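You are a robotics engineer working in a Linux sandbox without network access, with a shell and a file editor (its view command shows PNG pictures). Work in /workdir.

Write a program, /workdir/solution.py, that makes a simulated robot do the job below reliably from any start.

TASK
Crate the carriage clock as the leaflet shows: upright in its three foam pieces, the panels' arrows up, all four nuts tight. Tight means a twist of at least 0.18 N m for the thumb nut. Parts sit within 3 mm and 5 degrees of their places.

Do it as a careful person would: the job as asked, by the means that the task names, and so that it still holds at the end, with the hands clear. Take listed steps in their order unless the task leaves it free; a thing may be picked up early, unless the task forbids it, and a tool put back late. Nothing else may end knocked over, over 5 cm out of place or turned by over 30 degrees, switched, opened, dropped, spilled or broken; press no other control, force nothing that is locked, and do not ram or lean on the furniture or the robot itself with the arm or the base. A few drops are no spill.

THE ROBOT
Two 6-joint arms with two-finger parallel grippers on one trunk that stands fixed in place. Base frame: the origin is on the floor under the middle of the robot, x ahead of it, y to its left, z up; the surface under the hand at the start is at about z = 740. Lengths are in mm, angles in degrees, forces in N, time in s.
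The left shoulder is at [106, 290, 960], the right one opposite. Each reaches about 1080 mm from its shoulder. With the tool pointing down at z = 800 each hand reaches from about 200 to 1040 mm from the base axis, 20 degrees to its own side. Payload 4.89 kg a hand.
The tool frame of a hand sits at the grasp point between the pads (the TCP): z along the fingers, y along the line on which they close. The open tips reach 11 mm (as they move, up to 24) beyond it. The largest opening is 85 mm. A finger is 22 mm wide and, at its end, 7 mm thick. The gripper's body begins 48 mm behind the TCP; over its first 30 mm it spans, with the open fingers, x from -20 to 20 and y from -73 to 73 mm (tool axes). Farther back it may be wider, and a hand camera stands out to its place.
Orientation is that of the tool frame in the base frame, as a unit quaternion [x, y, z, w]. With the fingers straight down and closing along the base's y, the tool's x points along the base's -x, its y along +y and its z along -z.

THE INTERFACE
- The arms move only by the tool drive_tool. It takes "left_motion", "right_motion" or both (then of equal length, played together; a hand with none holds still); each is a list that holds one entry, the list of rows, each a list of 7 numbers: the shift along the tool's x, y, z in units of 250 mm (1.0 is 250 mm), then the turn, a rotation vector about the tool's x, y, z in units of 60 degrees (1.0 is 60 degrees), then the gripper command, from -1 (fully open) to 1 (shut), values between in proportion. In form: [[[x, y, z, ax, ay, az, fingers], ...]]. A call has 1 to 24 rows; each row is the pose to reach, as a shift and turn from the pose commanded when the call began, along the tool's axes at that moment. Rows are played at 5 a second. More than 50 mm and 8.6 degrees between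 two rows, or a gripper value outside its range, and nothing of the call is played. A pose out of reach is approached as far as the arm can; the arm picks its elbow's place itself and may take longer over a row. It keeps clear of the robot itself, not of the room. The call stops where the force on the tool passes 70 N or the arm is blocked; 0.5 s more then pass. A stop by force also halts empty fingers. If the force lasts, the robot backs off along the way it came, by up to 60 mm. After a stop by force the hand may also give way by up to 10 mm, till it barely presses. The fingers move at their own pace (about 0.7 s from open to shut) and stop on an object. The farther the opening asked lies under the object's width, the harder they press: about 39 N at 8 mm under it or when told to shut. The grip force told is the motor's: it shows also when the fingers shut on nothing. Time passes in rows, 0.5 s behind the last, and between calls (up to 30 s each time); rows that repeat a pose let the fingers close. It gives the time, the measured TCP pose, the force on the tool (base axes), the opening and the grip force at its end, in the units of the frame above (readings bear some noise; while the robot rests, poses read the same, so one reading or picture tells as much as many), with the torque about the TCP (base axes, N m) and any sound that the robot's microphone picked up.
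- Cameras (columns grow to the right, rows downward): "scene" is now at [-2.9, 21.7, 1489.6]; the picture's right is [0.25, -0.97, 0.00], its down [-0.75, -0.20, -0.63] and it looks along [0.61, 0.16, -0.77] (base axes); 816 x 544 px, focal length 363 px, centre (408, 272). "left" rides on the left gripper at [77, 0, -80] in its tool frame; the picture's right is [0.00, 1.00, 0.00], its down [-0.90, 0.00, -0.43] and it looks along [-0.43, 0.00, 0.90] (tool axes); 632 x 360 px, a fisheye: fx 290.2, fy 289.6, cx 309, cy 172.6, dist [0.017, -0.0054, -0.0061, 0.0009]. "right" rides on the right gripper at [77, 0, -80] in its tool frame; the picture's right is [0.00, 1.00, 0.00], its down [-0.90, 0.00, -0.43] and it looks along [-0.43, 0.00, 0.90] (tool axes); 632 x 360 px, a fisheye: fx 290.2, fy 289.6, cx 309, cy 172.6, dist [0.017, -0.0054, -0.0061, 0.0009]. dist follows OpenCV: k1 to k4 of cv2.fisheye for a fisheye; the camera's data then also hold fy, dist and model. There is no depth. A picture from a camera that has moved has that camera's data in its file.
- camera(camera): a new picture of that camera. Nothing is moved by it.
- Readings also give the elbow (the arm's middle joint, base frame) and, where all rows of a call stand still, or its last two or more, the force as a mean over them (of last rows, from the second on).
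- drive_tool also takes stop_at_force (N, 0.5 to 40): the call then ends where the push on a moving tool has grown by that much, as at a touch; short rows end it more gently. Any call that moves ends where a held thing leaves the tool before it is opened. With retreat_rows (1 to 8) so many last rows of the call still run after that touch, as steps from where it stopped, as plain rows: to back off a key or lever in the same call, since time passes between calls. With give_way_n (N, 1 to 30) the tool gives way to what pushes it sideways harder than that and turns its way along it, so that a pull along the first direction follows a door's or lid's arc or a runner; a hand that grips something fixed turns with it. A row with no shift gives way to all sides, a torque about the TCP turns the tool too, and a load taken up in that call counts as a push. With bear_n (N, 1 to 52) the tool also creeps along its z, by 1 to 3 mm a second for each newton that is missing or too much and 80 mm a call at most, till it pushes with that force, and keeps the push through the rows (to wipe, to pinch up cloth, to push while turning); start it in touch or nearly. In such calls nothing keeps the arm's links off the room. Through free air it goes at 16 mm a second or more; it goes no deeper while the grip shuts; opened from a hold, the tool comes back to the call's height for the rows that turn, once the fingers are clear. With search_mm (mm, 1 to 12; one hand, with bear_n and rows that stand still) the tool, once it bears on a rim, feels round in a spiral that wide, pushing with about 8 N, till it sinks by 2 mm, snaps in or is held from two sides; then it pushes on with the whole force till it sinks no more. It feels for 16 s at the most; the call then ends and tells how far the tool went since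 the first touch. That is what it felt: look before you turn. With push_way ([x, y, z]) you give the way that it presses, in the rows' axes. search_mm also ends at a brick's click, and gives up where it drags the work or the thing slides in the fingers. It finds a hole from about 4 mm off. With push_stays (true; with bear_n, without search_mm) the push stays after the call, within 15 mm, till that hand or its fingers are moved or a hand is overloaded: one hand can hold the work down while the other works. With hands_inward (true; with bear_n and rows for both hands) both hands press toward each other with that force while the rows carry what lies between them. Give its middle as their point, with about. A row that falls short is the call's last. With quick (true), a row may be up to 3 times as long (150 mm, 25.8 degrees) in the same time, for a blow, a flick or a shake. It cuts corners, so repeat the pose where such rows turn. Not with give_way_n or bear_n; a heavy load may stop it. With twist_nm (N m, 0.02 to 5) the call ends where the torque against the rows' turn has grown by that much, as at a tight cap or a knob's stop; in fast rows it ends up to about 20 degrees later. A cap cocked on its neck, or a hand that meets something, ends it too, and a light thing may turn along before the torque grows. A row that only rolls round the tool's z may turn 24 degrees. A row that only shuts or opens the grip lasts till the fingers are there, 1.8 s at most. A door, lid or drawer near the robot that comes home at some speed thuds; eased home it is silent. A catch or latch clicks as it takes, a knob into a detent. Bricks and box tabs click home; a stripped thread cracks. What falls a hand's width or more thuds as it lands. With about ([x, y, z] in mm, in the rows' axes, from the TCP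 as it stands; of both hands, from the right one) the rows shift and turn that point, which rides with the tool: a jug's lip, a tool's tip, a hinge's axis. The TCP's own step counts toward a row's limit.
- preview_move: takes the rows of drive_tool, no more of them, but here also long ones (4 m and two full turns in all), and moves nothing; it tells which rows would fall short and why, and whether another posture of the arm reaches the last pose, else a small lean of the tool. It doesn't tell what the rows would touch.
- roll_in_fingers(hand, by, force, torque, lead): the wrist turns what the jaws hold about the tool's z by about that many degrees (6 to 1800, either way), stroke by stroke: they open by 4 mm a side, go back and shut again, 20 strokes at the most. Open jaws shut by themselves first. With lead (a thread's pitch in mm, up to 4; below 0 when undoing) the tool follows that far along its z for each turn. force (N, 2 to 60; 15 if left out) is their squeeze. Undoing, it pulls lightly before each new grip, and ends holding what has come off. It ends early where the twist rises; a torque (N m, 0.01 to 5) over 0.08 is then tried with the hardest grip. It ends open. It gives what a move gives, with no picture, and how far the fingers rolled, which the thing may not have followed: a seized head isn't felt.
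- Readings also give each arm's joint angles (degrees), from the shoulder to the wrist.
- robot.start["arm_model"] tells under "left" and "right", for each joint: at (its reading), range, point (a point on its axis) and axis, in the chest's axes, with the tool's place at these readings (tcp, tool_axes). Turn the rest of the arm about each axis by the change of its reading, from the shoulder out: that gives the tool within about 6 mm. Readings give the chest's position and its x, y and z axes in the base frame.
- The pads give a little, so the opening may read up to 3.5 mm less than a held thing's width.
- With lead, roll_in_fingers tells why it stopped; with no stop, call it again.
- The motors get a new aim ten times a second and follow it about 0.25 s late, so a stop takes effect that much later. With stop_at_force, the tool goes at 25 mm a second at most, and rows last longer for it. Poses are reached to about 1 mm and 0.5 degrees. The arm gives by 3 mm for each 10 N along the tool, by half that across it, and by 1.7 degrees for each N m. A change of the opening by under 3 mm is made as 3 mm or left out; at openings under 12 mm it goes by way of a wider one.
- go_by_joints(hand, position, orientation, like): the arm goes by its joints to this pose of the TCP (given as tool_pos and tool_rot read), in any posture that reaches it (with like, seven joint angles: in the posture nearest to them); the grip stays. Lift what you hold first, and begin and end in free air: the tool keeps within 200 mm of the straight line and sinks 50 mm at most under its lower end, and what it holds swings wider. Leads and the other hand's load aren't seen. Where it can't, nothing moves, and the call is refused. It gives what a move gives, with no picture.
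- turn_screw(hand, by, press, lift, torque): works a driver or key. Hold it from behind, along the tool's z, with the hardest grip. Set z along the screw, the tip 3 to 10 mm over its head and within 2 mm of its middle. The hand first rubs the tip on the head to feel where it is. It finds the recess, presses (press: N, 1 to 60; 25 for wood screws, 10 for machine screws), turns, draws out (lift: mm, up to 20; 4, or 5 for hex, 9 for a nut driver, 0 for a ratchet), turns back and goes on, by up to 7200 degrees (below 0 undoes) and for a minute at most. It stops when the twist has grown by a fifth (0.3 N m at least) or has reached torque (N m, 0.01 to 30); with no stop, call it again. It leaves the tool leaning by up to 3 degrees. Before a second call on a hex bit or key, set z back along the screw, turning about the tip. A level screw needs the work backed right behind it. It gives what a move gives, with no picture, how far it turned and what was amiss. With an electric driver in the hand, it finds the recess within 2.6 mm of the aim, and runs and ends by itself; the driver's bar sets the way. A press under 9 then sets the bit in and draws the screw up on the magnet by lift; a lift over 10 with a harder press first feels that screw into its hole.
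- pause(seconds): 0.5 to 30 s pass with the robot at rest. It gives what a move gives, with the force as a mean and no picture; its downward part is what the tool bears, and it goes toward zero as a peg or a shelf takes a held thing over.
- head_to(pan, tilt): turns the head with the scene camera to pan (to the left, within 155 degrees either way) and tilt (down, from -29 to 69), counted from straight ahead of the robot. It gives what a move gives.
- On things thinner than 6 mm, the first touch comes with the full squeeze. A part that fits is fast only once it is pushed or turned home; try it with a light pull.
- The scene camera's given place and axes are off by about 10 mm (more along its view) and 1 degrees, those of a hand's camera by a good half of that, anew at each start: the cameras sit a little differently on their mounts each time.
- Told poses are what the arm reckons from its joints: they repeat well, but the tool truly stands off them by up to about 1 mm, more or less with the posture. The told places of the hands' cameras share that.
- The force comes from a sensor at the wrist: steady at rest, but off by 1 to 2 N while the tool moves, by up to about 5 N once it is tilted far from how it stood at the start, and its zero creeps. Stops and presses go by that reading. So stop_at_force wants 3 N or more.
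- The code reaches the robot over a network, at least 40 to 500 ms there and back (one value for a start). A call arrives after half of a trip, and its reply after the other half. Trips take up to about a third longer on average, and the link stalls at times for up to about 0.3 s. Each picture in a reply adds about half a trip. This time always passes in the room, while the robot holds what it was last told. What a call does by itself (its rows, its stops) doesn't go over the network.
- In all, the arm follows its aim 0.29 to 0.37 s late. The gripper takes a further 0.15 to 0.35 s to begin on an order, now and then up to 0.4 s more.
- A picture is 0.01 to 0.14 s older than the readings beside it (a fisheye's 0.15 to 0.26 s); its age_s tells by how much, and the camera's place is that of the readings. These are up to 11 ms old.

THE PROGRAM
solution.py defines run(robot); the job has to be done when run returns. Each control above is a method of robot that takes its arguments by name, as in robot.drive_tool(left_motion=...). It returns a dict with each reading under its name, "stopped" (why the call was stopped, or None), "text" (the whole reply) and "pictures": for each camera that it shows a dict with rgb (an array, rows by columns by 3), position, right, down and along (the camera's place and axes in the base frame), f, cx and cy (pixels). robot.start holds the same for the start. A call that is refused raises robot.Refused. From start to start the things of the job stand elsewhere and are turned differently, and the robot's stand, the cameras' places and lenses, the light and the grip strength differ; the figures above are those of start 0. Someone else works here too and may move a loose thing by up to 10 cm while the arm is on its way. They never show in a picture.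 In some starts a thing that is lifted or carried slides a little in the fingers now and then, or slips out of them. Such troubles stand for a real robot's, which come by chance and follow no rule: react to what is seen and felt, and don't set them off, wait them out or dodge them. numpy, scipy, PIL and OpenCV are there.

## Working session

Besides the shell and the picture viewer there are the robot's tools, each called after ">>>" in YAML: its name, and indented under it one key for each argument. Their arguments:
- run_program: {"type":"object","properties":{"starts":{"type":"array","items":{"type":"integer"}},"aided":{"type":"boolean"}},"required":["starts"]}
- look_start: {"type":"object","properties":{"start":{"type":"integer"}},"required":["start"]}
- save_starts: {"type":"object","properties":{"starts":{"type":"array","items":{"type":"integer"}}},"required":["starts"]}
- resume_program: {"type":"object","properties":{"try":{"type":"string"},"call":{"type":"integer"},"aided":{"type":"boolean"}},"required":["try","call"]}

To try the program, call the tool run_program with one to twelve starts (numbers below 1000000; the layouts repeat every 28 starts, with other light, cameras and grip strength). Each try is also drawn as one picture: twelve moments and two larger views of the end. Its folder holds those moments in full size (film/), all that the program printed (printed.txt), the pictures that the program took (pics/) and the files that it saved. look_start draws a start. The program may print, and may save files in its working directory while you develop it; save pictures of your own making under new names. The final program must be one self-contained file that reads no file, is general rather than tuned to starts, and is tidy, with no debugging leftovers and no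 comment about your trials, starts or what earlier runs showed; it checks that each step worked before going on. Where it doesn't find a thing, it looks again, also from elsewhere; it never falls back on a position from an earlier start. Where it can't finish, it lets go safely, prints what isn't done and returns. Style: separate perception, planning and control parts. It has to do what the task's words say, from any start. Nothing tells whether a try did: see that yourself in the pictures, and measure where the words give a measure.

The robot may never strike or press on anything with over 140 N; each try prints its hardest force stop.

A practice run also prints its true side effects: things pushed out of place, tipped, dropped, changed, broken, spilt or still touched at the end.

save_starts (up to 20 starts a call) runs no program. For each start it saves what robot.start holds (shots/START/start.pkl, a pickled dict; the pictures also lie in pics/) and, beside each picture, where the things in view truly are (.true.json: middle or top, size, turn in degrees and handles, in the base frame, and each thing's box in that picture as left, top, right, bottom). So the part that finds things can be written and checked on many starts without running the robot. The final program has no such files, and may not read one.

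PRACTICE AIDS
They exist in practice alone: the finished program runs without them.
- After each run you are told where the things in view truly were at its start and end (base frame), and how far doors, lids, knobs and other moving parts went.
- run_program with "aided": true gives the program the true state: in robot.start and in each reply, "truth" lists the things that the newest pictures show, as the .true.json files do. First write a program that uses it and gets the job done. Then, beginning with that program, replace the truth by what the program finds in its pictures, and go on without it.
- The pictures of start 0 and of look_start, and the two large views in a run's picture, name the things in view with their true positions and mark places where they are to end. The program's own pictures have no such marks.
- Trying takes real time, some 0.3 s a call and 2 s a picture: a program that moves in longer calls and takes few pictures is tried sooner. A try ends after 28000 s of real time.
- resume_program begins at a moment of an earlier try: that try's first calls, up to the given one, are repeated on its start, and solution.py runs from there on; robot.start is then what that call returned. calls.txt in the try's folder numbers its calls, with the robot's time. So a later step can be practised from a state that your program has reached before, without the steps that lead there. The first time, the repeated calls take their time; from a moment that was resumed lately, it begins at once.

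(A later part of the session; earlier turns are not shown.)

```bash
cd /workdir; W=175 dev/lg 018 17 | sed 's/ c\[[^]]*\]//' | sed -n 1,150p
```

```text
===== 8 panel call 202 t 482.5 real 0
== plan panel right slot [ 566 -349  800] tilt 0 lean 0 heading 84 open 22 22 cost 6.51
   #203 drive r  19 t 488.2 [566.2 -349.6 955.8] F[0.5 -0.4 -0.4] w 22.1 0.1   e[-0.4 -0.1 0.0] a0.5
  view 1 r
  track panel [0.78] [ 0.54 -0.12 -0.1   0.3   0.17 -0.17]
   #205 drive r saf=4.0 2 t 491.3 [567.9 -348.9 902.6] F[0.8 0.8 -0.6] w 22.1 0.2   e[0.2 -0.2 -0.1] a0.3
  view 2 r
  track panel [0.77] [ 0.34  0.05 -0.13 -0.06  0.02  0.1 ]
   #207 drive r saf=4.0 9 t 494.6 [567.8 -348.3 860.4] F[0.7 -0.3 -0.6] w 22.1 0.1   e[0.4 0.1 -0.1] a0.6
  short [-0.17 -0.34  0.14 -0.08  0.47  0.36]
   #208 drive r  2 t 496.3 [567.8 -348.3 860.4] F[0.7 -0.1 -0.2] w 6.0 40.3   e[0.0 0.0 0.0] a0.0
   #209 drive r saf=4.0 4 t 501.8 [566.6 -348.2 979.3] F[0.6 -0.3 -1.2] w 6.0 40.4   e[-1.2 0.1 -0.4] a0.0
  view 3 r
  load panel [0.41 0.59 0.59 0.62] [ 0.66  0.06  7.12 -0.04 -0.08  0.32]
   #211 drive r  5 t 503.9 [566.7 -349.1 1049.5] F[0.2 -0.6 -1.1] w 6.0 40.0   e[0.1 -0.9 0.6] a0.0
   #212 drive r  17 t 508.1 [677.7 132.0 1057.2] F[-0.4 -0.3 -0.6] w 6.0 40.1   e[-1.3 0.7 1.7] a0.4
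  view 4 r
  load panel [0.56 0.62 0.62 0.62] [-0.58 -0.21  4.79  0.11  0.07 -0.12]
  crate [0.72] 1044 [ 0.02 -0.94  0.14 -0.04 -0.02  0.51]
  off 1.2 [ -0.58  -0.56 -43.81]
   #214 drive r saf=5 3 t 511.1 [677.3 130.8 1013.0] F[0.3 0.4 -0.5] w 6.0 40.4   e[0.2 -0.6 -0.4] a0.1
  view 5 r
  load panel [0.62 0.62 0.62 0.62] [-0.19 -0.04  0.64  0.03 -0.04 -0.09]
  crate [0.73] 973 [-0.17 -0.37  0.3  -0.09 -0.04 -0.11]
  off 1.28 [-0.41  0.91  1.17]
   #216 drive r saf=4.0 5 t 513.3 [665.4 132.8 1013.1] F[0.5 0.0 0.0] w 6.0 40.3   e[-0.2 -0.1 0.5] a0.2
   #217 drive r saf=3 20 t 518.0 [665.9 133.2 1003.3] F[0.7 -0.4 0.4] w 6.0 40.4   e[0.4 0.3 -0.3] a0.2
  peck -0.27
   #218 drive r saf=7 2 t 519.2 [667.8 133.0 1002.2] F[0.9 -0.3 -0.5] w 6.0 40.5   e[0.2 0.3 0.3] a0.1
   #219 drive r saf=3 16 t 522.2 [667.6 132.2 998.6] F[1.1 -0.8 -0.6] w 6.0 40.6 r12 (right hand): TOUCH  
  peck 3.67
   #220 drive r saf=3 11 t 524.7 [667.8 133.4 998.4] F[1.5 -0.5 -0.2] w 6.0 40.3 r10 (right hand): TOUCH  
  peck 3.47
   #221 drive r saf=3 11 t 527.6 [667.1 132.1 995.0] F[1.3 -0.7 1.0] w 6.0 40.6   e[-0.2 -0.1 0.1] a0.5
  peck 0.07
   #222 drive r saf=6 7 t 529.8 [676.4 130.8 991.3] F[0.9 0.2 0.0] w 6.0 40.0   e[-0.3 -0.4 0.1] a0.4
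   #223 drive r saf=6 20 t 536.9 [676.9 131.4 893.4] F[0.8 -0.8 4.0] w 6.0 40.5   e[0.4 0.2 2.7] a0.4
  height 0.23
   #224 drive r  2 t 538.9 [676.9 131.4 893.5] F[0.6 -0.6 0.3] w 22.1 0.1   e[0.0 0.0 0.1] a0.0
   #225 drive r  11 t 541.9 [676.4 131.7 950.6] F[0.3 0.4 -0.2] w 22.1 0.1   e[-0.5 0.3 -2.9] a0.0
  view 6 r
  crate [0.76] 1232 [-0.79  0.66  0.29 -0.05 -0.04 -0.23]
  track panel [0.89] [ 0.47 -0.   -1.13  0.   -0.17  0.01]
  seated panel 0.87 False [-0.24 -0.17 -0.    0.   -0.   -0.31]
===== 9 panel call 226 t 541.9 real 119
== plan panel right slot [ 606 -353  800] tilt 0 lean 0 heading 84 open 22 22 cost 4.72
   #227 drive r  17 t 546.8 [607.0 -354.3 956.4] F[0.6 0.2 -0.3] w 22.1 0.0   e[0.8 -0.8 0.7] a0.4
  view 7 r
  track panel [0.82] [ 0.49 -0.08 -0.01  0.18  0.01  0.03]
   #229 drive r saf=4.0 2 t 549.9 [606.9 -353.1 902.4] F[0.1 0.3 0.1] w 22.1 0.0   e[-0.2 0.0 -0.3] a0.2
  view 8 r
  track panel [0.76] [ 0.14  0.07  0.   -0.07  0.02 -0.18]
   #231 drive r saf=4.0 7 t 552.8 [607.2 -352.8 860.8] F[0.4 -0.1 0.6] w 22.1 0.0   e[0.3 0.2 0.1] a0.1
  short [-0.2  -0.24 -0.09 -0.08 -0.04  0.09]
   #232 drive r  2 t 554.3 [607.1 -352.8 861.0] F[0.0 0.0 0.4] w 6.0 40.7   e[-0.1 0.0 0.2] a0.0
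   #233 drive r saf=4.0 4 t 559.9 [606.9 -352.7 979.8] F[0.2 0.3 -0.8] w 6.0 39.9   e[-0.2 0.1 0.1] a0.0
  view 9 r
  load panel [0.71 0.7  0.7  0.7 ] [-0.41 -0.1  -0.    0.    0.    0.  ]
   #235 drive r  20 t 564.9 [664.0 -2.0 1047.6] F[0.5 -1.0 -0.2] w 6.0 40.2   e[0.0 1.0 -1.3] a0.6
  view 10 r
  load panel [0.63 0.64 0.64 0.64] [-0.31 -0.01  0.2   0.03  0.11  0.14]
  crate [0.74] 1081 [ 0.35 -1.19  0.96 -0.12 -0.05  0.06]
  off 2.26 [ -1.28  -1.18 -44.79]
   #237 drive r saf=5 3 t 567.9 [663.0 -3.5 1003.0] F[0.9 -0.2 -0.4] w 6.0 40.2   e[0.3 -0.3 0.2] a0.4
  view 11 r
  load panel [0.66 0.63 0.63 0.64] [-0.06  0.02 -0.   -0.   -0.   -0.  ]
  crate [0.75] 1171 [ 0.5   1.64  0.24  0.06 -0.06  0.22]
  off 1.67 [ 1.05 -0.31 -0.9 ]
   #239 drive r saf=4.0 4 t 569.9 [653.2 -2.7 1000.4] F[0.6 -0.3 -0.2] w 6.0 40.4   e[-0.5 0.0 -0.1] a0.4
   #240 drive r saf=3 19 t 574.5 [653.9 -2.8 991.1] F[0.4 0.2 0.3] w 6.0 40.3   e[0.2 -0.1 -0.4] a0.3
  peck -0.37
   #241 drive r saf=7 2 t 575.6 [655.3 -2.7 990.3] F[0.3 -0.1 -0.3] w 6.0 40.3   e[-0.0 0.2 0.5] a0.1
   #242 drive r saf=3 17 t 579.8 [655.6 -2.6 982.5] F[0.7 -0.6 -0.1] w 6.0 41.1   e[0.3 0.3 -0.3] a0.1
  peck -0.32
   #243 drive r saf=6 7 t 582.0 [663.7 -4.3 978.7] F[0.8 0.4 -0.9] w 6.0 40.1   e[-0.3 -0.6 -0.4] a0.3
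   #244 drive r saf=6 20 t 589.0 [664.3 -3.6 881.0] F[0.1 -0.8 5.0] w 6.0 40.6   e[0.3 0.2 2.4] a0.3
  height -0.1
   #245 drive r  2 t 591.0 [664.2 -3.6 881.1] F[0.1 -0.3 0.9] w 22.1 0.0   e[-0.1 0.0 0.1] a0.0
   #246 drive r  11 t 594.0 [664.0 -3.1 938.8] F[0.2 -0.6 -0.3] w 22.1 0.0   e[-0.2 0.5 -2.3] a0.0
  view 12 r
  crate [0.75] 1304 [-0.67  0.08  0.1  -0.04 -0.04 -0.11]
  track panel [0.91] [-0.07  0.   -0.21 -0.    0.02  0.  ]
  seated panel 0.91 False [-0.3   0.02 -0.   -0.   -0.    0.27]
===== 10 panel call 247 t 594.0 real 216
== plan panel right slot [ 646 -357  801] tilt 1 lean 0 heading 84 open 22 22 cost 6.44
   #248 drive r  17 t 599.0 [643.0 -357.6 958.7] F[0.4 -0.1 -0.8] w 22.1 0.1   e[-1.6 -0.5 2.1] a0.6
  view 13 r
  track panel [0.72] [ 0.24 -0.05 -0.13  0.09  0.1   0.06]
   #250 drive r saf=4.0 2 t 602.1 [645.6 -356.3 902.9] F[-0.1 -0.5 0.1] w 22.1 0.2   e[-0.1 0.5 -0.6] a0.3
  view 14 r
  track panel [0.67 0.63 0.64] [ 0.57 -0.03 -0.51  0.16 -0.04 -0.12]
   #252 drive r saf=4.0 8 t 605.6 [646.8 -356.6 861.0] F[0.1 -0.2 0.0] w 22.1 0.2   e[0.1 0.1 0.0] a0.1
  short [-0.07 -0.12 -0.    0.05 -0.13 -0.04]
   #253 drive r  2 t 607.4 [646.7 -356.6 861.0] F[-0.7 -0.8 0.4] w 6.0 40.3   e[-0.1 0.0 0.0] a0.5
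   #254 drive r saf=4.0 4 t 610.2 [647.0 -356.8 918.9] F[0.5 0.2 -0.1] w 0.0 33.8 r2 (right hand): the held thing left the tool  
  view 15 r
  load panel [0.09 0.2  0.21 0.25] [-0.06  0.64  7.26 -0.26  0.    0.71]
   #256 drive r  2 t 612.3 [647.1 -356.9 919.1] F[0.2 0.1 -0.2] w 22.1 0.0   e[0.1 -0.1 0.2] a0.0
SETBACK fetch the panel left the fingers
PRINT panel: the panel left the fingers
   #257 drive r  15 t 616.1 [671.2 -356.6 1010.0] F[0.2 -0.2 -0.1] w 22.1 0.0   e[-0.1 0.3 0.0] a0.2
  view 16 r
   #259 drive r  14 t 620.0 [638.7 -307.9 999.8] F[0.3 -0.2 0.1] w 22.1 0.0   e[0.3 -0.2 -0.2] a0.1
  view 17 r
   #261 drive r  9 t 622.8 [578.4 -299.3 1020.6] F[0.5 0.4 -0.2] w 22.1 0.1   e[0.2 -0.3 0.6] a0.3
  view 18 r
   #263 drive r  9 t 625.5 [606.9 -356.6 969.9] F[0.6 0.2 0.2] w 22.1 0.1   e[-0.2 0.3 -0.1] a0.2
  view 19 r
   #265 drive r  9 t 628.2 [577.7 -414.9 1019.8] F[0.7 -0.1 0.0] w 22.1 0.1   e[-0.5 -0.1 -0.2] a0.3
  view 20 r
   #267 drive r  9 t 630.9 [638.4 -406.2 999.9] F[-0.1 -0.7 -0.4] w 22.1 0.0   e[-0.0 -0.1 -0.1] a0.1
  view 21 r
FOUND lacking {} low []
== plan panel right slot [ 646 -359  799] tilt 1 lean 0 heading 84 open 22 22 cost 6.46
   #269 drive r  5 t 637.2 [648.5 -359.4 954.5] F[0.0 0.3 0.2] w 22.1 0.1   e[-0.3 0.4 -0.3] a0.4
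  view 22 r
  track panel [0.76] [ 0.97  0.02 -0.16 -0.06  0.03 -0.39]
   #271 drive r saf=4.0 2 t 640.4 [648.0 -358.4 901.5] F[0.5 -0.2 0.8] w 22.1 0.1   e[0.2 0.2 -0.2] a0.5
  view 23 r
  track panel [0.77] [ 0.11  0.02 -0.05 -0.02 -0.25  0.1 ]
   #273 drive r saf=4.0 7 t 643.4 [647.3 -359.3 860.3] F[0.2 -0.5 -0.3] w 22.1 0.0   e[0.3 -0.4 0.7] a0.3
  short [ 0.36 -0.32 -0.68  0.2   0.01  0.17]
   #274 drive r  2 t 645.1 [647.3 -359.3 860.3] F[0.5 -0.7 -0.3] w 6.0 40.2   e[0.0 0.0 0.0] a0.0
   #275 drive r saf=4.0 5 t 650.7 [647.0 -359.2 980.2] F[0.3 -0.1 -0.7] w 6.0 40.0   e[-0.3 0.1 -0.2] a0.0
  view 24 r
  load panel [0.64 0.71 0.71 0.71] [-0.02 -0.11 -1.44  0.01  0.04  0.07]
   #277 drive r  18 t 655.3 [604.0 70.6 1048.3] F[-0.2 -0.4 -0.2] w 6.0 40.3   e[0.5 0.1 0.4] a0.3
  view 25 r
  load panel [0.63 0.64 0.64 0.64] [ 0.04  0.02  0.15 -0.01  0.14 -0.06]
  crate [0.74] 1108 [-0.42  0.53  0.14 -0.02  0.12 -0.29]
  off 0.48 [  0.06   0.24 -47.24]
   #279 drive r saf=5 3 t 658.4 [604.1 70.5 1000.8] F[0.1 -0.5 -0.5] w 6.0 40.6   e[0.0 -0.3 -0.3] a0.2
  view 26 r
  load panel [0.71 0.69 0.69 0.69] [-0.04 -0.01  0.    0.    0.   -0.  ]
  crate [0.75] 983 [ 1.33 -0.22  0.5   0.   -0.1   0.05]
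  off 0.78 [-0.43 -0.54  0.6 ]
   #281 drive r saf=4.0 5 t 660.6 [603.5 60.0 1000.2] F[0.2 0.0 0.1] w 6.0 40.4   e[0.8 0.0 0.4] a0.2
   #282 drive r saf=3 19 t 665.1 [602.4 60.1 990.4] F[-0.4 -0.9 0.0] w 6.0 40.3   e[-0.3 0.1 -0.4] a0.2
  peck -0.42
   #283 drive r saf=7 2 t 666.3 [602.4 62.2 989.5] F[0.8 0.3 -0.1] w 6.0 40.3   e[-0.4 0.6 0.3] a0.2
   #284 drive r saf=3 17 t 669.5 [603.2 61.9 986.1] F[0.9 0.4 0.2] w 6.0 39.9 r13 (right hand): TOUCH  
  peck 3.94
   #285 drive r saf=3 12 t 671.0 [602.2 61.4 988.2] F[0.8 0.7 -0.8] w 6.0 40.6 r4 (right hand): TOUCH  
  peck 6.04
   #286 drive r saf=3 15 t 673.2 [604.0 61.5 987.9] F[0.5 1.0 0.7] w 6.0 39.8 r8 (right hand): TOUCH  
  peck 5.74
   #287 drive r saf=3 14 t 675.5 [602.9 60.9 988.7] F[0.5 0.5 -0.7] w 6.0 40.6 r8 (right hand): TOUCH  
  peck 6.54
   #288 drive r saf=3 15 t 677.3 [601.2 61.2 990.2] F[0.3 0.4 -0.7] w 6.0 40.3 r6 (right hand): TOUCH  
  peck 8.04
```

```bash
cd /workdir && W=175 dev/lg 018 17 | sed 's/ c\[[^]]*\]//' | sed -n '151,$p'; grep -E "#28[2-9] |#29[0-2] " runs/018_start17/log.txt | sed 's/ e\[.*M/ M/' | cut -c1-170
```

```text
   #289 drive r saf=3 18 t 679.2 [603.8 60.7 993.6] F[0.8 -0.1 0.3] w 6.0 40.5 r6 (right hand): TOUCH  
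  peck 11.44
   #290 drive r saf=3 11 t 682.2 [601.1 60.7 989.0] F[0.9 0.3 0.6] w 6.0 40.3   e[-0.2 -0.1 -0.8] a0.3
   #291 drive r saf=3 11 t 684.9 [601.1 60.9 985.4] F[0.1 0.1 1.2] w 6.0 40.6 r11 (right hand): TOUCH  
  peck 3.24
   #292 drive r saf=3 11 t 687.2 [604.5 60.5 985.5] F[1.3 0.1 -0.4] w 6.0 40.0 r9 (right hand): TOUCH  
  peck 3.34
   #293 drive r saf=9 4 t 690.5 [604.5 60.3 1048.7] F[0.2 -0.5 -0.3] w 6.0 40.2   e[0.0 -0.2 0.3] a0.2
   #294 drive r  5 t 692.3 [603.9 70.3 1048.7] F[-0.3 -0.7 -0.2] w 6.0 40.5   e[0.2 0.3 0.3] a0.3
  view 27 r
  load panel [0.65 0.65 0.65 0.61] [ 0.17  0.03 -0.38 -0.01 -0.1  -0.02]
  crate [0.75] 1064 [ 0.47 -0.26  1.    0.03 -0.15  0.11]
  off 1.27 [ -0.56  -0.62 -47.21]
   #296 drive r saf=5 3 t 695.3 [603.2 69.9 1001.6] F[0.3 0.0 0.0] w 6.0 40.1   e[-0.1 0.2 0.1] a0.4
  view 28 r
  load panel [0.65 0.66 0.65 0.65] [-0.07 -0.04  0.15  0.01 -0.18 -0.  ]
  crate [0.75] 1008 [-0.1  -0.05  1.01  0.02 -0.08 -0.03]
  off 0.58 [ 0.07 -0.31  0.07]
   #298 drive r saf=4.0 5 t 697.5 [602.4 59.6 999.7] F[0.3 0.4 -0.5] w 6.0 40.6   e[0.1 -0.0 -0.4] a0.4
   #299 drive r saf=3 18 t 701.8 [601.8 59.3 990.8] F[0.4 -0.2 0.4] w 6.0 40.8   e[-0.5 -0.3 -0.3] a0.4
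  peck -0.29
   #300 drive r saf=7 3 t 703.2 [602.8 61.3 990.3] F[0.8 -0.5 0.3] w 6.0 40.4   e[0.4 0.1 0.9] a0.2
   #301 drive r saf=3 17 t 707.3 [602.4 61.5 982.1] F[0.4 0.0 -0.4] w 6.0 40.1   e[-0.0 0.3 -0.3] a0.3
  peck -0.33
   #302 drive r saf=6 6 t 709.3 [603.4 69.8 978.2] F[0.6 0.3 -0.4] w 6.0 40.4   e[0.1 0.1 -0.5] a0.3
   #303 drive r saf=6 20 t 716.4 [603.5 69.6 880.3] F[0.9 1.3 4.0] w 6.0 40.4   e[0.2 0.0 2.1] a0.2
  height -0.37
   #304 drive r  2 t 718.4 [603.4 69.4 880.4] F[1.0 0.3 0.2] w 22.1 0.1   e[-0.1 -0.2 0.1] a0.1
   #305 drive r  11 t 721.3 [602.8 69.3 938.7] F[1.1 -0.1 0.5] w 22.1 0.1   e[-0.6 -0.1 -1.7] a0.0
  view 29 r
  crate [0.75] 1192 [-1.18  0.25  0.14  0.05  0.05  0.25]
  track panel [0.86] [-0.83 -0.01 -1.06 -0.01  0.36  0.01]
  seated panel 0.85 False [ 0.3   0.02 -0.   -0.    0.   -0.29]
===== 11 pad call 306 t 721.3 real 449
== plan pad left slot [606 416 750] tilt 0 lean 0 heading 4 open 44 44 cost 5.99
   #307 drive r  1 t 722.7 [602.8 69.5 946.0] F[0.2 0.1 -0.3] w 22.1 0.1   e[0.0 0.2 -0.3] a0.1
   #308 drive r  11 t 725.7 [496.0 -333.6 1014.6] F[1.1 -0.6 0.5] w 22.1 0.0   e[-0.8 -0.9 -1.6] a0.4
   #309 drive r  11 t 728.6 [400.1 -699.1 1082.4] F[0.3 0.7 0.6] w 22.1 0.1   e[0.1 0.9 2.4] a0.3
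   #310 drive l  19 t 733.2 [631.9 63.7 971.0] F[-0.1 -0.7 0.0] w 48.0 0.1   e[0.4 -0.4 0.9] a0.2
  view 30 l
  crate [0.81] 1060 [ 0.05 -0.17  0.2   0.09 -0.01 -0.08]
   #312 drive l  12 t 736.8 [605.9 417.3 944.7] F[0.0 -0.4 -0.2] w 43.9 0.0   e[-0.4 1.0 -1.6] a0.5
   #313 drive l saf=5 3 t 740.8 [606.2 416.6 864.9] F[0.8 -0.8 0.3] w 43.9 0.0   e[-0.1 0.3 0.7] a0.3
  view 31 l
  track pad [0.74] [ 0.06  1.41 -0.67 -0.01 -0.04 -0.16]
   #315 drive l saf=4.0 2 t 743.9 [607.9 416.1 810.4] F[0.1 -0.5 0.2] w 43.9 0.0   e[0.2 -0.4 -0.1] a0.3
  view 32 l
  track pad [0.75] [-0.07 -0.63  0.51  0.01 -0.    0.05]
   #317 drive l saf=4.0 7 t 746.8 [607.3 417.1 768.8] F[0.3 -0.8 0.4] w 43.9 0.0   e[0.2 0.6 -0.2] a0.4
  short [-0.25  0.59  0.22  0.34  0.25 -0.07]
   #318 drive l  2 t 749.0 [607.2 417.0 769.0] F[0.6 -0.3 0.3] w 34.4 1.9 r2 (left hand): the held thing left the tool  
   #319 drive l  2 t 750.6 [607.2 417.0 769.2] F[0.3 -0.2 0.4] w 34.4 1.1 r2 (left hand): the held thing left the tool  
   #320 drive l  2 t 751.9 [607.2 416.9 769.2] F[0.2 -0.4 0.5] w 43.9 0.0   e[0.0 -0.1 0.0] a0.0
   #321 drive l  8 t 754.3 [607.3 417.2 839.3] F[0.4 -0.5 -0.2] w 43.9 0.0   e[-0.3 -0.1 0.1] a0.0
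SETBACK fetch the fingers did not close on the pad
PRINT pad: the fingers did not close on the pad
   #322 drive l  12 t 757.5 [657.4 416.7 1010.0] F[0.4 -0.7 -0.3] w 43.9 0.0   e[0.3 0.2 0.0] a0.3
  view 33 l
   #324 drive l  14 t 761.2 [598.2 465.9 1000.1] F[0.7 -0.6 0.2] w 43.9 0.1   e[-0.2 0.2 0.1] a0.4
  view 34 l
   #326 drive l  9 t 764.0 [538.1 474.7 1020.3] F[0.4 -0.5 -0.1] w 43.9 0.0   e[-0.0 0.4 0.3] a0.3
  view 35 l
   #328 drive l  9 t 766.7 [567.4 415.9 969.7] F[-0.2 -0.4 0.0] w 43.9 0.0   e[0.3 -0.6 -0.3] a0.2
  view 36 l
   #330 drive l  9 t 769.4 [537.4 358.9 1020.4] F[0.4 -0.3 -0.1] w 43.9 0.1   e[-0.7 0.3 0.4] a0.3
  view 37 l
   #332 drive l  9 t 772.2 [598.7 366.8 999.5] F[0.3 -1.1 0.1] w 43.9 0.0   e[0.3 -0.5 -0.5] a0.4
  view 38 l
FOUND lacking {} low []
== plan pad left slot [607 416 748] tilt 0 lean 0 heading 4 open 44 44 cost 11.53
   #334 drive l  14 t 777.8 [607.4 416.8 884.4] F[0.5 -0.9 0.0] w 43.9 0.0   e[0.4 0.5 0.4] a0.0
   #335 drive l saf=5 1 t 779.5 [607.1 416.1 862.1] F[0.6 -0.6 0.3] w 43.9 0.1   e[0.1 -0.2 -0.6] a0.1
  view 39 l
  track pad [0.78] [ 0.27  0.72  0.75 -0.    0.01 -0.15]
   #337 drive l saf=4.0 2 t 782.5 [607.9 416.4 810.9] F[0.6 -0.3 0.1] w 43.9 0.2   e[0.1 0.3 0.4] a0.2
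  view 40 l
  track pad [0.75] [-0.13 -0.62  0.63  0.01  0.01  0.01]
   #339 drive l saf=4.0 7 t 785.4 [607.4 416.2 769.2] F[0.3 -0.4 0.2] w 43.9 0.1   e[0.3 0.1 0.1] a0.2
  short [-0.26  0.04 -0.09  0.    0.01 -0.21]
   #340 drive l  2 t 787.9 [607.4 416.2 769.5] F[0.3 -0.6 0.6] w 28.3 8.1 r2 (left hand): the held thing left the tool  
   #341 drive l  2 t 789.5 [607.4 416.2 769.7] F[-0.1 -0.4 0.4] w 35.5 0.0 r2 (left hand): the held thing left the tool  
   #342 drive l  2 t 791.0 [607.4 416.1 769.7] F[0.3 -0.6 0.2] w 43.9 0.1   e[0.0 -0.1 0.0] a0.0
   #343 drive l  8 t 793.4 [607.4 416.2 839.9] F[0.1 -0.5 -0.2] w 43.9 0.1   e[0.0 0.1 0.2] a0.1
SETBACK fetch the fingers did not close on the pad
PRINT pad: the fingers did not close on the pad
   #344 drive l  12 t 796.6 [657.2 416.3 1009.2] F[0.1 -0.6 -0.4] w 43.9 0.1   e[0.1 0.2 -0.8] a0.3
  view 41 l
   #346 drive l  14 t 800.3 [598.8 465.3 1000.3] F[0.8 -0.5 -0.3] w 43.9 0.1   e[0.3 -0.1 0.3] a0.4
  view 42 l
   #348 drive l  9 t 803.1 [538.2 474.4 1019.4] F[0.5 -0.4 -0.1] w 43.6 0.0   e[0.0 0.4 -0.6] a0.3
  view 43 l
   #350 drive l  9 t 805.8 [567.0 416.0 970.1] F[0.2 -0.3 -0.1] w 43.9 0.1   e[-0.1 -0.1 0.1] a0.3
  view 44 l
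   #352 drive l  9 t 808.5 [537.9 358.5 1020.6] F[0.4 -0.2 -0.4] w 43.9 0.1   e[-0.3 0.2 0.6] a0.5
  view 45 l
   #354 drive l  9 t 811.3 [598.6 366.8 999.1] F[0.2 -0.1 0.1] w 43.9 0.1   e[0.1 -0.1 -0.9] a0.3
  view 46 l
FOUND lacking {} low []
== plan pad left slot [606 415 748] tilt 0 lean 15 heading -176 open 44 44 cost 14.58
   #356 drive l  19 t 818.8 [578.2 413.4 887.9] F[0.7 -0.1 -0.3] w 43.6 0.1   e[-0.6 -0.7 -0.4] a0.3
   #357 drive l saf=5 1 t 820.6 [579.3 414.4 862.0] F[0.7 0.2 -0.6] w 43.6 0.1   e[0.5 0.3 0.2] a0.3
  view 47 l
  track pad [0.85] [-0.41  0.    0.87  0.    0.02 -0.06]
   #359 drive l saf=4.0 2 t 823.6 [592.7 415.1 811.9] F[0.5 0.3 -0.4] w 43.6 0.0   e[0.2 -0.3 0.5] a0.3
  view 48 l
  track pad [0.85] [ 0.09  0.02  0.2  -0.    0.   -0.  ]
   #361 drive l saf=4.0 8 t 826.7 [602.7 416.1 771.0] F[0.8 -0.2 -0.2] w 43.6 0.0   e[-0.7 0.1 -0.1] a0.4
  short [-0.65 -0.13 -0.11 -0.29  0.05  0.27]
   #362 drive l  2 t 828.3 [602.6 416.0 771.2] F[0.7 -0.2 -0.3] w 25.6 26.4   e[-0.1 -0.1 0.2] a0.1
   #363 drive l saf=5.5 5 t 829.5 [603.0 416.1 781.4] F[0.9 -0.2 -0.9] w 27.1 8.0 r1 (left hand): the held thing left the tool  
  view 49 l
  load pad [0.81 0.79 0.77 0.74] [-2.11  0.05  7.17 -0.02 -0.84 -0.09]
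   #365 drive l  8 t 832.3 [602.9 416.0 986.3] F[0.8 0.0 -1.0] w 25.9 2.4   e[-0.1 -0.1 0.6] a0.2
   #366 drive l  17 t 836.4 [638.9 228.8 984.9] F[0.7 -0.6 -0.4] w 25.9 2.7   e[-0.4 -0.3 -0.8] a0.3
   #367 drive l  16 t 840.4 [671.3 64.0 986.0] F[-0.1 -1.1 1.0] w 25.9 2.7   e[-0.0 0.3 0.3] a0.3
   #368 drive l  4 t 841.9 [675.1 64.0 972.5] F[0.3 -0.9 0.3] w 25.9 2.6   e[-0.2 0.3 -0.2] a0.2
  view 50 l
  load pad [0.69 0.67 0.66 0.62 0.6  0.36 0.6  0.56] [-1.04  0.29  4.18  0.64  0.9   0.01]
  crate [0.6] 131 [-0.49 -0.45  0.09 -0.   -0.01  0.09]
  off 1.15 [  0.05  -0.13 -42.65]
   #370 drive l saf=5 2 t 845.0 [674.8 63.9 929.6] F[-0.4 -1.1 0.2] w 25.9 2.8   e[-0.4 0.0 -0.3] a0.3
  view 51 l
  load pad [0.69 0.67 0.65 0.62 0.6  0.48 0.58 0.56] [-0.14 -0.12 -0.27 -0.05  0.19 -0.06]
  crate [0.77] 355 [-0.04  0.22  0.23 -0.   -0.   -0.14]
  off 0.84 [0.38 0.1  0.17]
   #372 drive l saf=4.0 13 t 849.6 [675.6 64.0 894.3] F[-0.3 -0.9 0.5] w 25.9 2.6   e[0.4 -0.0 0.0] a0.2
  height -2.47
   #373 drive l  2 t 851.1 [675.6 64.0 894.2] F[-0.5 -1.2 0.9] w 43.6 0.1   e[0.0 0.0 -0.1] a0.0
   #374 drive l  11 t 854.1 [675.6 64.1 954.7] F[0.1 -1.2 0.1] w 43.6 0.0   e[0.0 0.1 0.5] a0.1
  view 52 l
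  crate [0.83] 865 [ 0.26  0.13  0.08  0.02 -0.01 -0.04]
  track pad [0.89] [ 0.03  0.04 -0.09  0.08 -0.22 -0.02]
  seated pad 0.89 False [-0.16  0.93 -0.    0.   -0.   -0.03]
PRINT Stopped: dev stop.
   #376 drive l  20 t 859.3 [399.4 700.1 1078.1] F[1.0 -1.1 -0.1] w 43.6 0.1   e[-0.6 0.1 -1.9] a0.2
PRINT Not done: top bar bar nut nut nut nut
END t 859.3 real 625
   #282 drive r saf=3 19 t 665.1 [602.4 60.1 990.4] F[-0.4 -0.9 0.0] w 6.0 40.3   M [0.1, -0.04, -0.02]
   #283 drive r saf=7 2 t 666.3 [602.4 62.2 989.5] F[0.8 0.3 -0.1] w 6.0 40.3   M [0.05, 0.11, 0.0]
   #284 drive r saf=3 17 t 669.5 [603.2 61.9 986.1] F[0.9 0.4 0.2] w 6.0 39.9 r13 (right hand): TOUCH   M [0.27, 0.09, 0.0]
   #285 drive r saf=3 12 t 671.0 [602.2 61.4 988.2] F[0.8 0.7 -0.8] w 6.0 40.6 r4 (right hand): TOUCH   M [0.21, 0.11, -0.02]
   #286 drive r saf=3 15 t 673.2 [604.0 61.5 987.9] F[0.5 1.0 0.7] w 6.0 39.8 r8 (right hand): TOUCH   M [0.23, 0.06, -0.01]
   #287 drive r saf=3 14 t 675.5 [602.9 60.9 988.7] F[0.5 0.5 -0.7] w 6.0 40.6 r8 (right hand): TOUCH   M [0.08, 0.07, -0.02]
   #288 drive r saf=3 15 t 677.3 [601.2 61.2 990.2] F[0.3 0.4 -0.7] w 6.0 40.3 r6 (right hand): TOUCH   M [0.33, 0.01, 0.0]
   #289 drive r saf=3 18 t 679.2 [603.8 60.7 993.6] F[0.8 -0.1 0.3] w 6.0 40.5 r6 (right hand): TOUCH   M [0.01, 0.11, 0.0]
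   #290 drive r saf=3 11 t 682.2 [601.1 60.7 989.0] F[0.9 0.3 0.6] w 6.0 40.3   M [0.05, 0.11, 0.0]
   #291 drive r saf=3 11 t 684.9 [601.1 60.9 985.4] F[0.1 0.1 1.2] w 6.0 40.6 r11 (right hand): TOUCH   M [0.04, 0.05, 0.0]
   #292 drive r saf=3 11 t 687.2 [604.5 60.5 985.5] F[1.3 0.1 -0.4] w 6.0 40.0 r9 (right hand): TOUCH   M [0.05, 0.18, 0.01]
```

```bash
cd /workdir && for k in cradle collar pad; do echo == $k; for s in 0 3 6 9 12 13 17 22 24; do awk -v k="$k" -v s=$s '/^== plan/{on=($3==k)} on&&/short/{n=3;next} n>0&&/#/{ match($0,/F\[[^]]*\] w [0-9.]+ [0-9.]+/); printf "%s %s | ", s, substr($0,RSTART,RLENGTH); if(/left the tool/) printf "LEFT "; n--; if(!n) print ""}' runs/015_start$s/log.txt; done; done; grep -h "PRINT" runs/015_start*/log.txt | sort | uniq -c | sort -rn | head -30; grep -h "load pad" runs/015_start*/log.txt | cut -c1-120
```

```text
== cradle
0 F[0.1 -0.6 -0.1] w 42.4 0.1 | 0 F[-0.2 -0.4 -0.3] w 42.4 0.1 | 0 F[-0.2 -0.5 -0.2] w 42.4 0.0 | 
3 F[0.5 0.6 0.0] w 40.9 0.1 | 3 F[0.1 0.6 -0.3] w 40.9 0.1 | 3 F[0.3 0.3 -0.2] w 40.9 0.1 | 
6 F[-0.5 0.4 0.5] w 42.0 0.1 | 6 F[-0.3 0.3 -0.8] w 42.0 0.1 | 6 F[-0.4 0.5 -0.2] w 42.0 0.0 | 
9 F[0.4 -0.6 0.5] w 41.2 0.2 | 9 F[0.4 0.0 -0.5] w 41.2 0.1 | 9 F[0.7 -0.2 -0.3] w 41.2 0.1 | 
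12 F[0.0 -0.4 0.8] w 41.5 0.0 | 12 F[0.0 -0.3 -0.4] w 41.5 0.1 | 12 F[-0.2 0.7 0.1] w 41.5 0.0 | 
13 F[-0.1 -0.4 0.3] w 43.1 0.0 | 13 F[-0.7 -0.2 0.0] w 43.1 0.0 | 13 F[-0.5 0.0 0.1] w 43.1 0.0 | 
17 F[-0.4 -0.3 0.4] w 42.0 0.1 | 17 F[-0.4 -0.1 -0.5] w 42.0 0.0 | 17 F[-0.3 0.0 -0.7] w 42.0 0.0 | 
22 F[-0.9 -0.1 0.0] w 43.1 0.0 | 22 F[-1.0 -1.0 0.1] w 43.1 0.0 | 22 F[-0.7 -0.1 -0.3] w 43.1 0.1 | 
24 F[-0.8 0.8 -0.5] w 42.5 0.2 | 24 F[-0.7 -0.2 -0.9] w 42.5 0.1 | 24 F[-0.6 -0.3 -0.9] w 42.5 0.1 | 
== collar
0 F[0.3 -0.1 2.2] w 41.6 0.1 | 0 F[-0.2 -0.3 -0.3] w 41.3 0.0 | 0 F[0.0 0.2 -0.3] w 41.3 0.0 | 
3 F[0.2 0.8 1.0] w 41.5 0.0 | 3 F[0.0 0.3 -0.5] w 41.2 0.0 | 3 F[0.1 0.7 -0.2] w 41.2 0.0 | 
6 F[-0.4 -0.1 1.2] w 40.9 0.0 | 6 F[-0.5 0.1 -0.8] w 40.5 0.1 | 6 F[-0.4 0.4 -0.1] w 40.5 0.1 | 
9 F[0.9 0.0 1.3] w 41.2 0.0 | 9 F[0.2 -0.6 -0.7] w 40.8 0.0 | 9 F[0.7 -0.4 -0.4] w 40.8 0.0 | 
12 F[0.3 0.6 1.7] w 41.5 0.1 | 12 F[0.2 -0.5 -0.6] w 40.8 0.1 | 12 F[-0.1 -0.4 -0.5] w 24.1 0.1 | 
12 F[0.9 -0.7 2.7] w 41.1 0.1 | 12 F[-0.4 -1.1 -0.3] w 40.8 0.0 | 12 F[0.9 -0.7 -0.1] w 40.8 0.2 | 
13 F[0.4 0.5 2.3] w 41.2 0.0 | 13 F[-0.5 -0.2 -0.5] w 40.3 0.0 | 13 F[0.2 0.0 -0.2] w 40.3 0.1 | 
17 F[-0.2 -0.2 1.3] w 41.2 0.1 | 17 F[-0.3 0.3 -0.8] w 40.8 0.2 | 17 F[-0.3 -0.1 -0.4] w 40.8 0.1 | 
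22 F[-1.4 0.2 3.5] w 41.6 0.0 | 22 F[-1.4 -0.4 -0.7] w 41.1 0.0 | 22 F[-0.3 -0.1 -0.1] w 41.1 0.0 | 
24 F[-0.2 -0.9 1.0] w 41.9 0.1 | 24 F[-1.0 -0.7 1.0] w 41.6 0.1 | 24 F[-1.3 -0.4 0.4] w 41.2 0.1 | 
24 F[-0.6 -0.5 1.2] w 40.9 0.1 | 24 F[-1.0 -0.1 -1.6] w 40.3 0.1 | 24 F[-1.2 0.3 -0.5] w 40.3 0.0 | 
== pad
6 F[-0.5 -0.4 0.1] w 78.1 0.1 | 6 F[-1.2 -0.3 -0.6] w 78.1 0.0 | 6 F[-0.5 -0.3 -0.6] w 78.1 0.0 | 
12 F[-0.8 0.4 0.4] w 77.5 0.1 | 12 F[0.5 -0.3 -0.2] w 77.5 0.0 | 12 F[-0.7 0.9 0.4] w 77.5 0.1 | 
13 F[0.2 -0.5 0.7] w 78.1 0.0 | 13 F[0.3 0.4 0.3] w 78.1 0.1 | 13 F[0.6 0.2 0.9] w 78.1 0.1 | 
17 F[0.3 -0.7 -0.4] w 77.5 0.0 | 17 F[0.1 -0.8 -0.3] w 77.5 0.2 | 17 F[0.4 -0.2 -0.3] w 77.5 0.1 | 
22 F[-1.4 -0.7 0.8] w 78.3 0.1 | 22 F[-1.1 0.4 0.0] w 78.3 0.0 | 22 F[-1.0 -0.8 0.4] w 78.3 0.1 | 
22 F[-1.2 -0.5 0.1] w 78.3 0.0 | 22 F[-0.7 -0.3 -0.3] w 78.3 0.1 | 22 F[-0.4 0.4 0.6] w 78.3 0.1 | 
24 F[-1.4 -1.1 0.0] w 78.5 0.1 | 24 F[-1.6 -0.6 -1.1] w 78.5 0.1 | 24 F[-1.0 -0.6 -0.7] w 78.5 0.0 | 
     30 PRINT panel: no way was found to take the panel
      8 PRINT panel: the panel lies otherwise than planned
      8 PRINT panel: something is in the panel's way
      7 PRINT panel: the panel did not go in
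      6 PRINT top: the top did not go in
      5 PRINT The clock is crated.
      5 PRINT Stopped: the panel could not be put in.
      3 PRINT top: the top lies otherwise than planned
      3 PRINT post: the post left the fingers
      3 PRINT post: the post is not where it was
      3 PRINT panel: the fingers did not close on the panel
      3 PRINT nut: the nut left the fingers
      2 PRINT post: the post lies otherwise than planned
      2 PRINT post: the post did not go in
      2 PRINT pad: the pad is not where it was
      2 PRINT Not done: panel, panel, panel, pad, top, bar, bar, nut, nut, nut, nut
      1 PRINT top: the top left the fingers
      1 PRINT post: the way was blocked
      1 PRINT post: the crate is not where it was
      1 PRINT panel: the panel is not where it was
      1 PRINT panel: the panel does not sit right
      1 PRINT panel: the fingers did not get to the panel
      1 PRINT pad: the pad did not go in
      1 PRINT cradle: the fingers did not get to the cradle
      1 PRINT cradle: the cradle left the fingers
      1 PRINT collar: the collar left the fingers
      1 PRINT collar: the collar is caught
      1 PRINT Stopped: the top could not be put in.
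      1 PRINT Stopped: the post could not be put in.
      1 PRINT Not done: top, bar, bar, nut, nut, nut, nut
  load pad [0.53, 0.58, 0.55, np.float64(0.03), 0.55] [-0.1   1.78 -4.48  2.   -0.52  0.36]
  load pad [0.59, 0.56, 0.53, 0.28, 0.29] [-0.04  0.07  0.02  0.25  0.21  0.11]
  load pad [0.6, 0.57, 0.54, np.float64(0.27), 0.35] [ 0.04 -0.01  0.07  0.01  0.05 -0.03]
  load pad [0.52, 0.6, 0.57, 0.25, 0.57] [ 0.14  1.55 -4.91  1.98 -0.62  0.1 ]
  load pad [0.63, 0.6, 0.57, 0.23, 0.25] [-0.11  0.28 -0.07  0.61  0.21  0.29]
  load pad [0.6, 0.57, 0.54, 0.27, 0.24] [ 0.08  0.07 -0.09  0.08 -0.05 -0.03]
  load pad [0.31, 0.35, 0.49, 0.25, 0.23] [-0.27 -2.63  1.57 -1.36 11.7   0.58]
  load pad [0.58, 0.55, 0.52, 0.52, np.float64(0.15)] [-0.15 -0.32  0.02 -0.44  0.08 -0.28]
  load pad [0.52, 0.57, 0.54, 0.54, 0.54] [ 0.62  0.06 -4.66  0.16  0.73 -0.03]
  load pad [0.6, 0.57, 0.54, 0.27, 0.21] [ 0.01  0.2  -0.15 -0.03  0.04 -0.03]
  load pad [0.62, 0.59, 0.56, 0.17, 0.28] [ 0.05  1.39 -0.05  1.81 -0.12  0.21]
  load pad [0.64, 0.61, 0.58, 0.16, 0.18] [-0.    0.04  0.01  0.08 -0.    0.  ]
  load pad [0.34, 0.43, 0.22, 0.48, 0.12] [  0.02  -1.37   2.07   1.28 -12.28  -0.31]
  load pad [0.58, 0.54, 0.51, 0.3, 0.51] [ 0.34  0.12 -0.4   0.16 -0.84 -0.03]
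  load pad [0.58, 0.55, 0.52, 0.42, 0.18] [ 0.06  0.03 -0.16  0.01 -0.27 -0.  ]
  load pad [0.53, 0.55, 0.5, 0.52, 0.52] [-0.27 -1.93 -5.13 -2.08  0.09 -0.44]
  load pad [0.59, 0.56, 0.53, 0.24, np.float64(0.16)] [-0.2  -0.12  0.48 -0.46  1.01 -0.02]
  load pad [0.59, 0.56, 0.53, 0.3, np.float64(0.16)] [ 0.16 -0.12 -0.35 -0.   -0.46  0.05]
  load pad [0.42, 0.45, 0.34, 0.44, 0.46] [  0.93   0.76   0.54  -0.9  -12.64  -0.26]
  load pad [0.55, 0.52, 0.49, 0.49, 0.3] [-0.4  -0.12  0.35  0.13  0.66 -0.08]
  load pad [0.39, 0.43, 0.39, 0.44, 0.42] [  0.7   -0.15   0.35   0.72 -11.63   0.72]
  load pad [0.52, 0.49, 0.34, 0.46, 0.38] [ 0.15 -0.26  0.18 -0.36  0.05 -0.16]
  load pad [0.53, 0.5, 0.47, 0.33, 0.26] [-0.01 -0.02 -0.02 -0.03  0.1   0.01]
  load pad [0.27, 0.3, 0.27, 0.4, 0.43] [ -1.73   1.98   6.54   2.01 -11.88  -0.34]
  load pad [0.49, 0.52, 0.49, 0.35, 0.35] [ 0.55  1.44 -4.31 -0.89  0.6  -0.25]
  load pad [0.56, 0.54, 0.51, 0.49, 0.36] [ 0.02  1.03 -0.06  1.25 -0.03  0.31]
  load pad [0.58, 0.55, 0.52, 0.49, 0.37] [-0.04 -0.35  0.1  -0.43  0.05 -0.08]
  load pad [0.54, 0.54, 0.54, 0.54, 0.54] [-0.26 -0.56 -4.74 -0.07 -0.1  -0.48]
  load pad [0.59, 0.56, 0.53, 0.27, 0.21] [-0.14 -1.38 -0.18 -2.4   0.55 -0.4 ]
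  load pad [0.58, 0.55, 0.52, 0.33, 0.26] [ 0.09 -0.04  0.22  0.08  0.32  0.01]
  load pad [0.39, 0.32, np.float64(0.17), 0.4, np.float64(0.19)] [-1.74  2.67  8.44  2.26 -6.78  0.45]
  load pad [0.45, 0.33, np.float64(0.12), 0.3, np.float64(0.09)] [ 1.36 -0.43 -1.88  0.06 -3.54  0.11]
  load pad [0.47, 0.47, 0.33, 0.2, 0.31] [ 0.27 -0.04 -0.9   0.08 -2.21 -0.19]
  load pad [0.5, 0.5, 0.33, 0.33, 0.43] [ 1.08 -0.68 -4.85 -3.62 -1.85 -0.54]
  load pad [0.44, 0.56, 0.57, 0.23, 0.17] [ 0.05 -1.84 -5.05 -1.66 -0.39 -0.42]
  load pad [0.59, 0.55, 0.52, 0.19, 0.3] [-0.14 -0.19  0.18 -0.25  0.3  -0.12]
  load pad [0.59, 0.56, 0.53, 0.24, 0.22] [ 0.07 -0.04  0.04  0.02  0.13  0.05]
  load pad [0.25, 0.5, 0.32, 0.2, 0.29] [-0.32 -0.26  1.5   0.79  8.7  -0.29]
  load pad [0.59, 0.57, 0.54, 0.35, 0.34] [-0.05  1.35  0.28  1.51  0.46  0.41]
  load pad [0.6, 0.57, 0.54, 0.29, 0.32] [-0.02  0.31  0.05  0.36 -0.    0.11]
  load pad [0.49, 0.55, 0.56, 0.52, 0.54] [-0.45  1.74 -4.98  2.2  -0.41  0.02]
  load pad [0.58, 0.55, 0.52, 0.21, 0.28] [-0.01  0.06  0.1   0.12 -0.18  0.09]
  load pad [0.58, 0.55, 0.52, 0.35, 0.22] [ 0.02 -0.07  0.38 -0.17  0.68 -0.08]
```

```bash
cd /workdir && ls runs | tr '\n' ' ' | cut -c1-1500; echo; grep -h -B1 -A3 "left the tool" runs/006_start*/log.txt runs/007*/log.txt runs/008*/log.txt 2>/dev/null | cut -c1-170 | head -50; W=170 dev/lg 015 22 "===== 11" | sed 's/ c\[[^]]*\]//' | grep -v "view\|crate" | sed -n 8,40p
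```

```text
003_start0 004_start11 004_start12 005_start0 005_start1 005_start10 005_start11 005_start2 005_start3 005_start4 005_start5 005_start6 005_start7 005_start8 005_start9 006_start12 006_start9 007_start9 008_start9 009_start9 010_start12 010_start13 010_start14 010_start15 010_start16 010_start17 010_start18 010_start19 010_start20 010_start21 010_start22 010_start23 011_start24 011_start25 011_start26 011_start27 011_start28 011_start29 011_start30 011_start31 011_start32 011_start34 011_start35 011_start36 012_start1 012_start12 012_start14 012_start23 012_start6 012_start9 013_start0 013_start1 013_start12 013_start13 013_start14 013_start17 013_start22 013_start24 013_start3 013_start5 013_start6 013_start9 014_start5 015_start0 015_start1 015_start12 015_start13 015_start14 015_start17 015_start22 015_start24 015_start3 015_start5 015_start6 015_start9 016_start5 017_start17 018_start17 

   #77 drive l  6 t 86.1 [508.7, 257.2, 778.8] F [0.6, -0.3, 0.3] M [0.02, 0.06, 0.01] w 50.4 0.0  
   #78 drive l  2 t 88.2 [508.7, 257.2, 778.7] F [0.8, 0.1, 0.1] M [-0.04, 0.09, 0.01] w 36.4 0.7 stopped in row 2 (left hand): the held thing left the tool; the commande
   #79 drive l  7 t 90.4 [509.0, 257.2, 803.2] F [0.2, 0.4, -0.4] M [-0.07, 0.01, -0.03] w 36.4 1.2  
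   #80 pause r {'seconds': 2} 0 t 93.0 [449.5, -480.5, 1079.9] F [0.4, -0.1, 0.2] M [-0.01, 0.06, -0.02] w 85.2 0.1  
  view 1 cradle_36
--
   #97 drive l  6 t 117.7 [508.0, 256.8, 779.3] F [0.5, -0.2, -0.3] M [0.02, 0.06, -0.01] w 49.7 0.0  
   #98 drive l  2 t 120.5 [507.9, 256.8, 778.8] F [0.7, -0.3, 0.1] M [0.03, 0.09, 0.0] w 36.4 0.9 stopped in row 2 (left hand): the held thing left the tool; the commande
   #99 drive l  7 t 122.3 [508.0, 256.7, 803.6] F [0.7, -0.1, -0.1] M [-0.01, 0.1, -0.04] w 22.4 0.0 stopped in row 7 (left hand): the held thing left the tool; the comma
   #100 pause r {'seconds': 2} 0 t 124.9 [449.5, -480.5, 1079.9] F [0.1, 0.2, 0.3] M [-0.04, 0.02, -0.02] w 85.2 0.1  
  view 3 cradle_32
   #102 drive l  6 t 127.7 [507.4, 256.3, 784.4] F [-4.0, -0.5, 15.5] M [0.17, 0.06, -0.01] w 32.0 2.0  
--
   #147 drive l  6 t 199.4 [757.7, 455.4, 805.6] F [0.9, 0.3, 0.2] M [-0.06, 0.11, 0.02] w 50.4 0.1  
   #148 drive l  2 t 202.1 [757.7, 455.3, 805.8] F [0.8, 0.4, 0.1] M [-0.09, 0.1, 0.03] w 34.8 8.9 stopped in row 2 (left hand): the held thing left the tool; the command
   #149 drive l  7 t 204.3 [757.5, 455.3, 830.8] F [1.0, 0.0, -1.0] M [-0.01, 0.13, -0.03] w 32.0 3.2  
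   #150 pause r {'seconds': 2} 0 t 206.9 [449.5, -480.5, 1079.9] F [0.1, 0.2, 0.0] M [-0.04, 0.01, -0.02] w 85.2 0.1  
  view 7 collar_32
   #250 drive l saf=5 1 t 603.9 [439.5 458.1 858.7] F[-1.2 -1.0 0.1] w 58.3 0.0   e[-0.1 0.3 -0.2] a0.4
  track pad [0.5 0.47 0.46] [-0.88 -2.17 -0.16  0.04  0.02 -0.14]
   #252 drive l saf=4.0 2 t 607.4 [441.5 458.5 806.2] F[-1.6 -1.1 0.4] w 58.3 0.0   e[-0.1 -0.6 0.5] a0.3
  track pad [0.53 0.49 0.49] [0.14 1.13 0.2  0.   0.01 0.19]
   #254 drive l saf=4.0 8 t 611.1 [441.2 458.8 764.2] F[-1.5 -0.5 0.6] w 58.3 0.0   e[0.4 0.5 0.3] a0.3
  short [-0.64  0.03 -0.27]
   #255 drive l  2 t 612.8 [441.2 458.8 764.2] F[-1.4 -0.7 0.8] w 78.3 0.1   e[0.0 0.0 0.0] a0.0
   #256 drive l saf=3.9000000000000004 5 t 618.7 [441.8 459.7 889.5] F[-1.1 0.4 0.0] w 78.3 0.0   e[0.6 0.9 -0.0] a0.0
  load pad [0.53 0.55 0.5 0.52 0.52] [-0.27 -1.93 -5.13 -2.08  0.09 -0.44]
   #258 drive l  18 t 623.8 [528.9 60.5 953.0] F[-1.0 -0.8 0.4] w 78.3 0.1   e[-0.5 -0.7 0.3] a0.3
  load pad [0.59 0.56 0.53 0.24 0.16] [-0.2  -0.12  0.48 -0.46  1.01 -0.02]
  off 2.53 [  0.84   0.93 -46.59]
   #260 drive l saf=5 3 t 627.8 [529.8 62.0 907.2] F[-0.9 -0.3 0.0] w 78.3 0.1   e[0.1 0.6 0.8] a0.2
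  load pad [0.59 0.56 0.53 0.3 0.16] [ 0.16 -0.12 -0.35 -0.   -0.46  0.05]
  off 0.93 [ 0.44  0.16 -0.39]
   #262 drive l saf=4 15 t 631.5 [530.5 61.9 887.8] F[-0.9 -0.4 0.3] w 78.3 0.0 r11 (left hand): TOUCH  
  height 13.99
   #263 drive l saf=12 2 t 635.0 [530.1 61.9 953.4] F[-0.8 -0.4 -0.1] w 78.3 0.1   e[-0.4 0.0 -0.4] a0.0
   #264 drive l  2 t 636.2 [530.7 62.1 954.3] F[-0.7 -0.3 -0.1] w 78.3 0.0   e[0.5 -0.1 0.5] a0.3
  load pad [0.42 0.45 0.34 0.44 0.46] [  0.93   0.76   0.54  -0.9  -12.64  -0.26]
  off 13.61 [  0.34  -0.95 -47.65]
   #266 drive l saf=5 5 t 640.4 [531.2 61.4 906.6] F[-1.8 -0.5 1.5] w 78.3 0.1   e[0.2 0.3 -0.1] a0.4
  load pad [0.55 0.52 0.49 0.49 0.3] [-0.4  -0.12  0.35  0.13  0.66 -0.08]
  off 0.98 [-0.29  0.25  0.93]
   #268 drive l saf=4 15 t 644.0 [530.9 61.2 889.4] F[-1.6 -0.8 0.1] w 78.3 0.1 r11 (left hand): TOUCH  
  height 14.87
   #269 drive l saf=12 2 t 647.5 [530.8 61.4 954.4] F[-1.2 -0.8 0.5] w 78.3 0.0   e[-0.1 0.2 -0.1] a0.0
   #270 drive l  2 t 648.8 [530.8 61.4 954.3] F[-0.9 -0.6 0.4] w 78.3 0.1   e[-0.1 -0.2 -0.2] a0.3
  load pad [0.39 0.43 0.39 0.44 0.42] [  0.7   -0.15   0.35   0.72 -11.63   0.72]
  off 12.25 [  0.51   0.23 -47.33]
   #272 drive l saf=5 4 t 652.5 [531.3 61.6 907.1] F[-0.8 -1.2 0.7] w 78.3 0.0   e[-0.0 -0.0 0.1] a0.4
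  load pad [0.52 0.49 0.34 0.46 0.38] [ 0.15 -0.26  0.18 -0.36  0.05 -0.16]
  off 1.48 [1.01 0.32 0.48]
```

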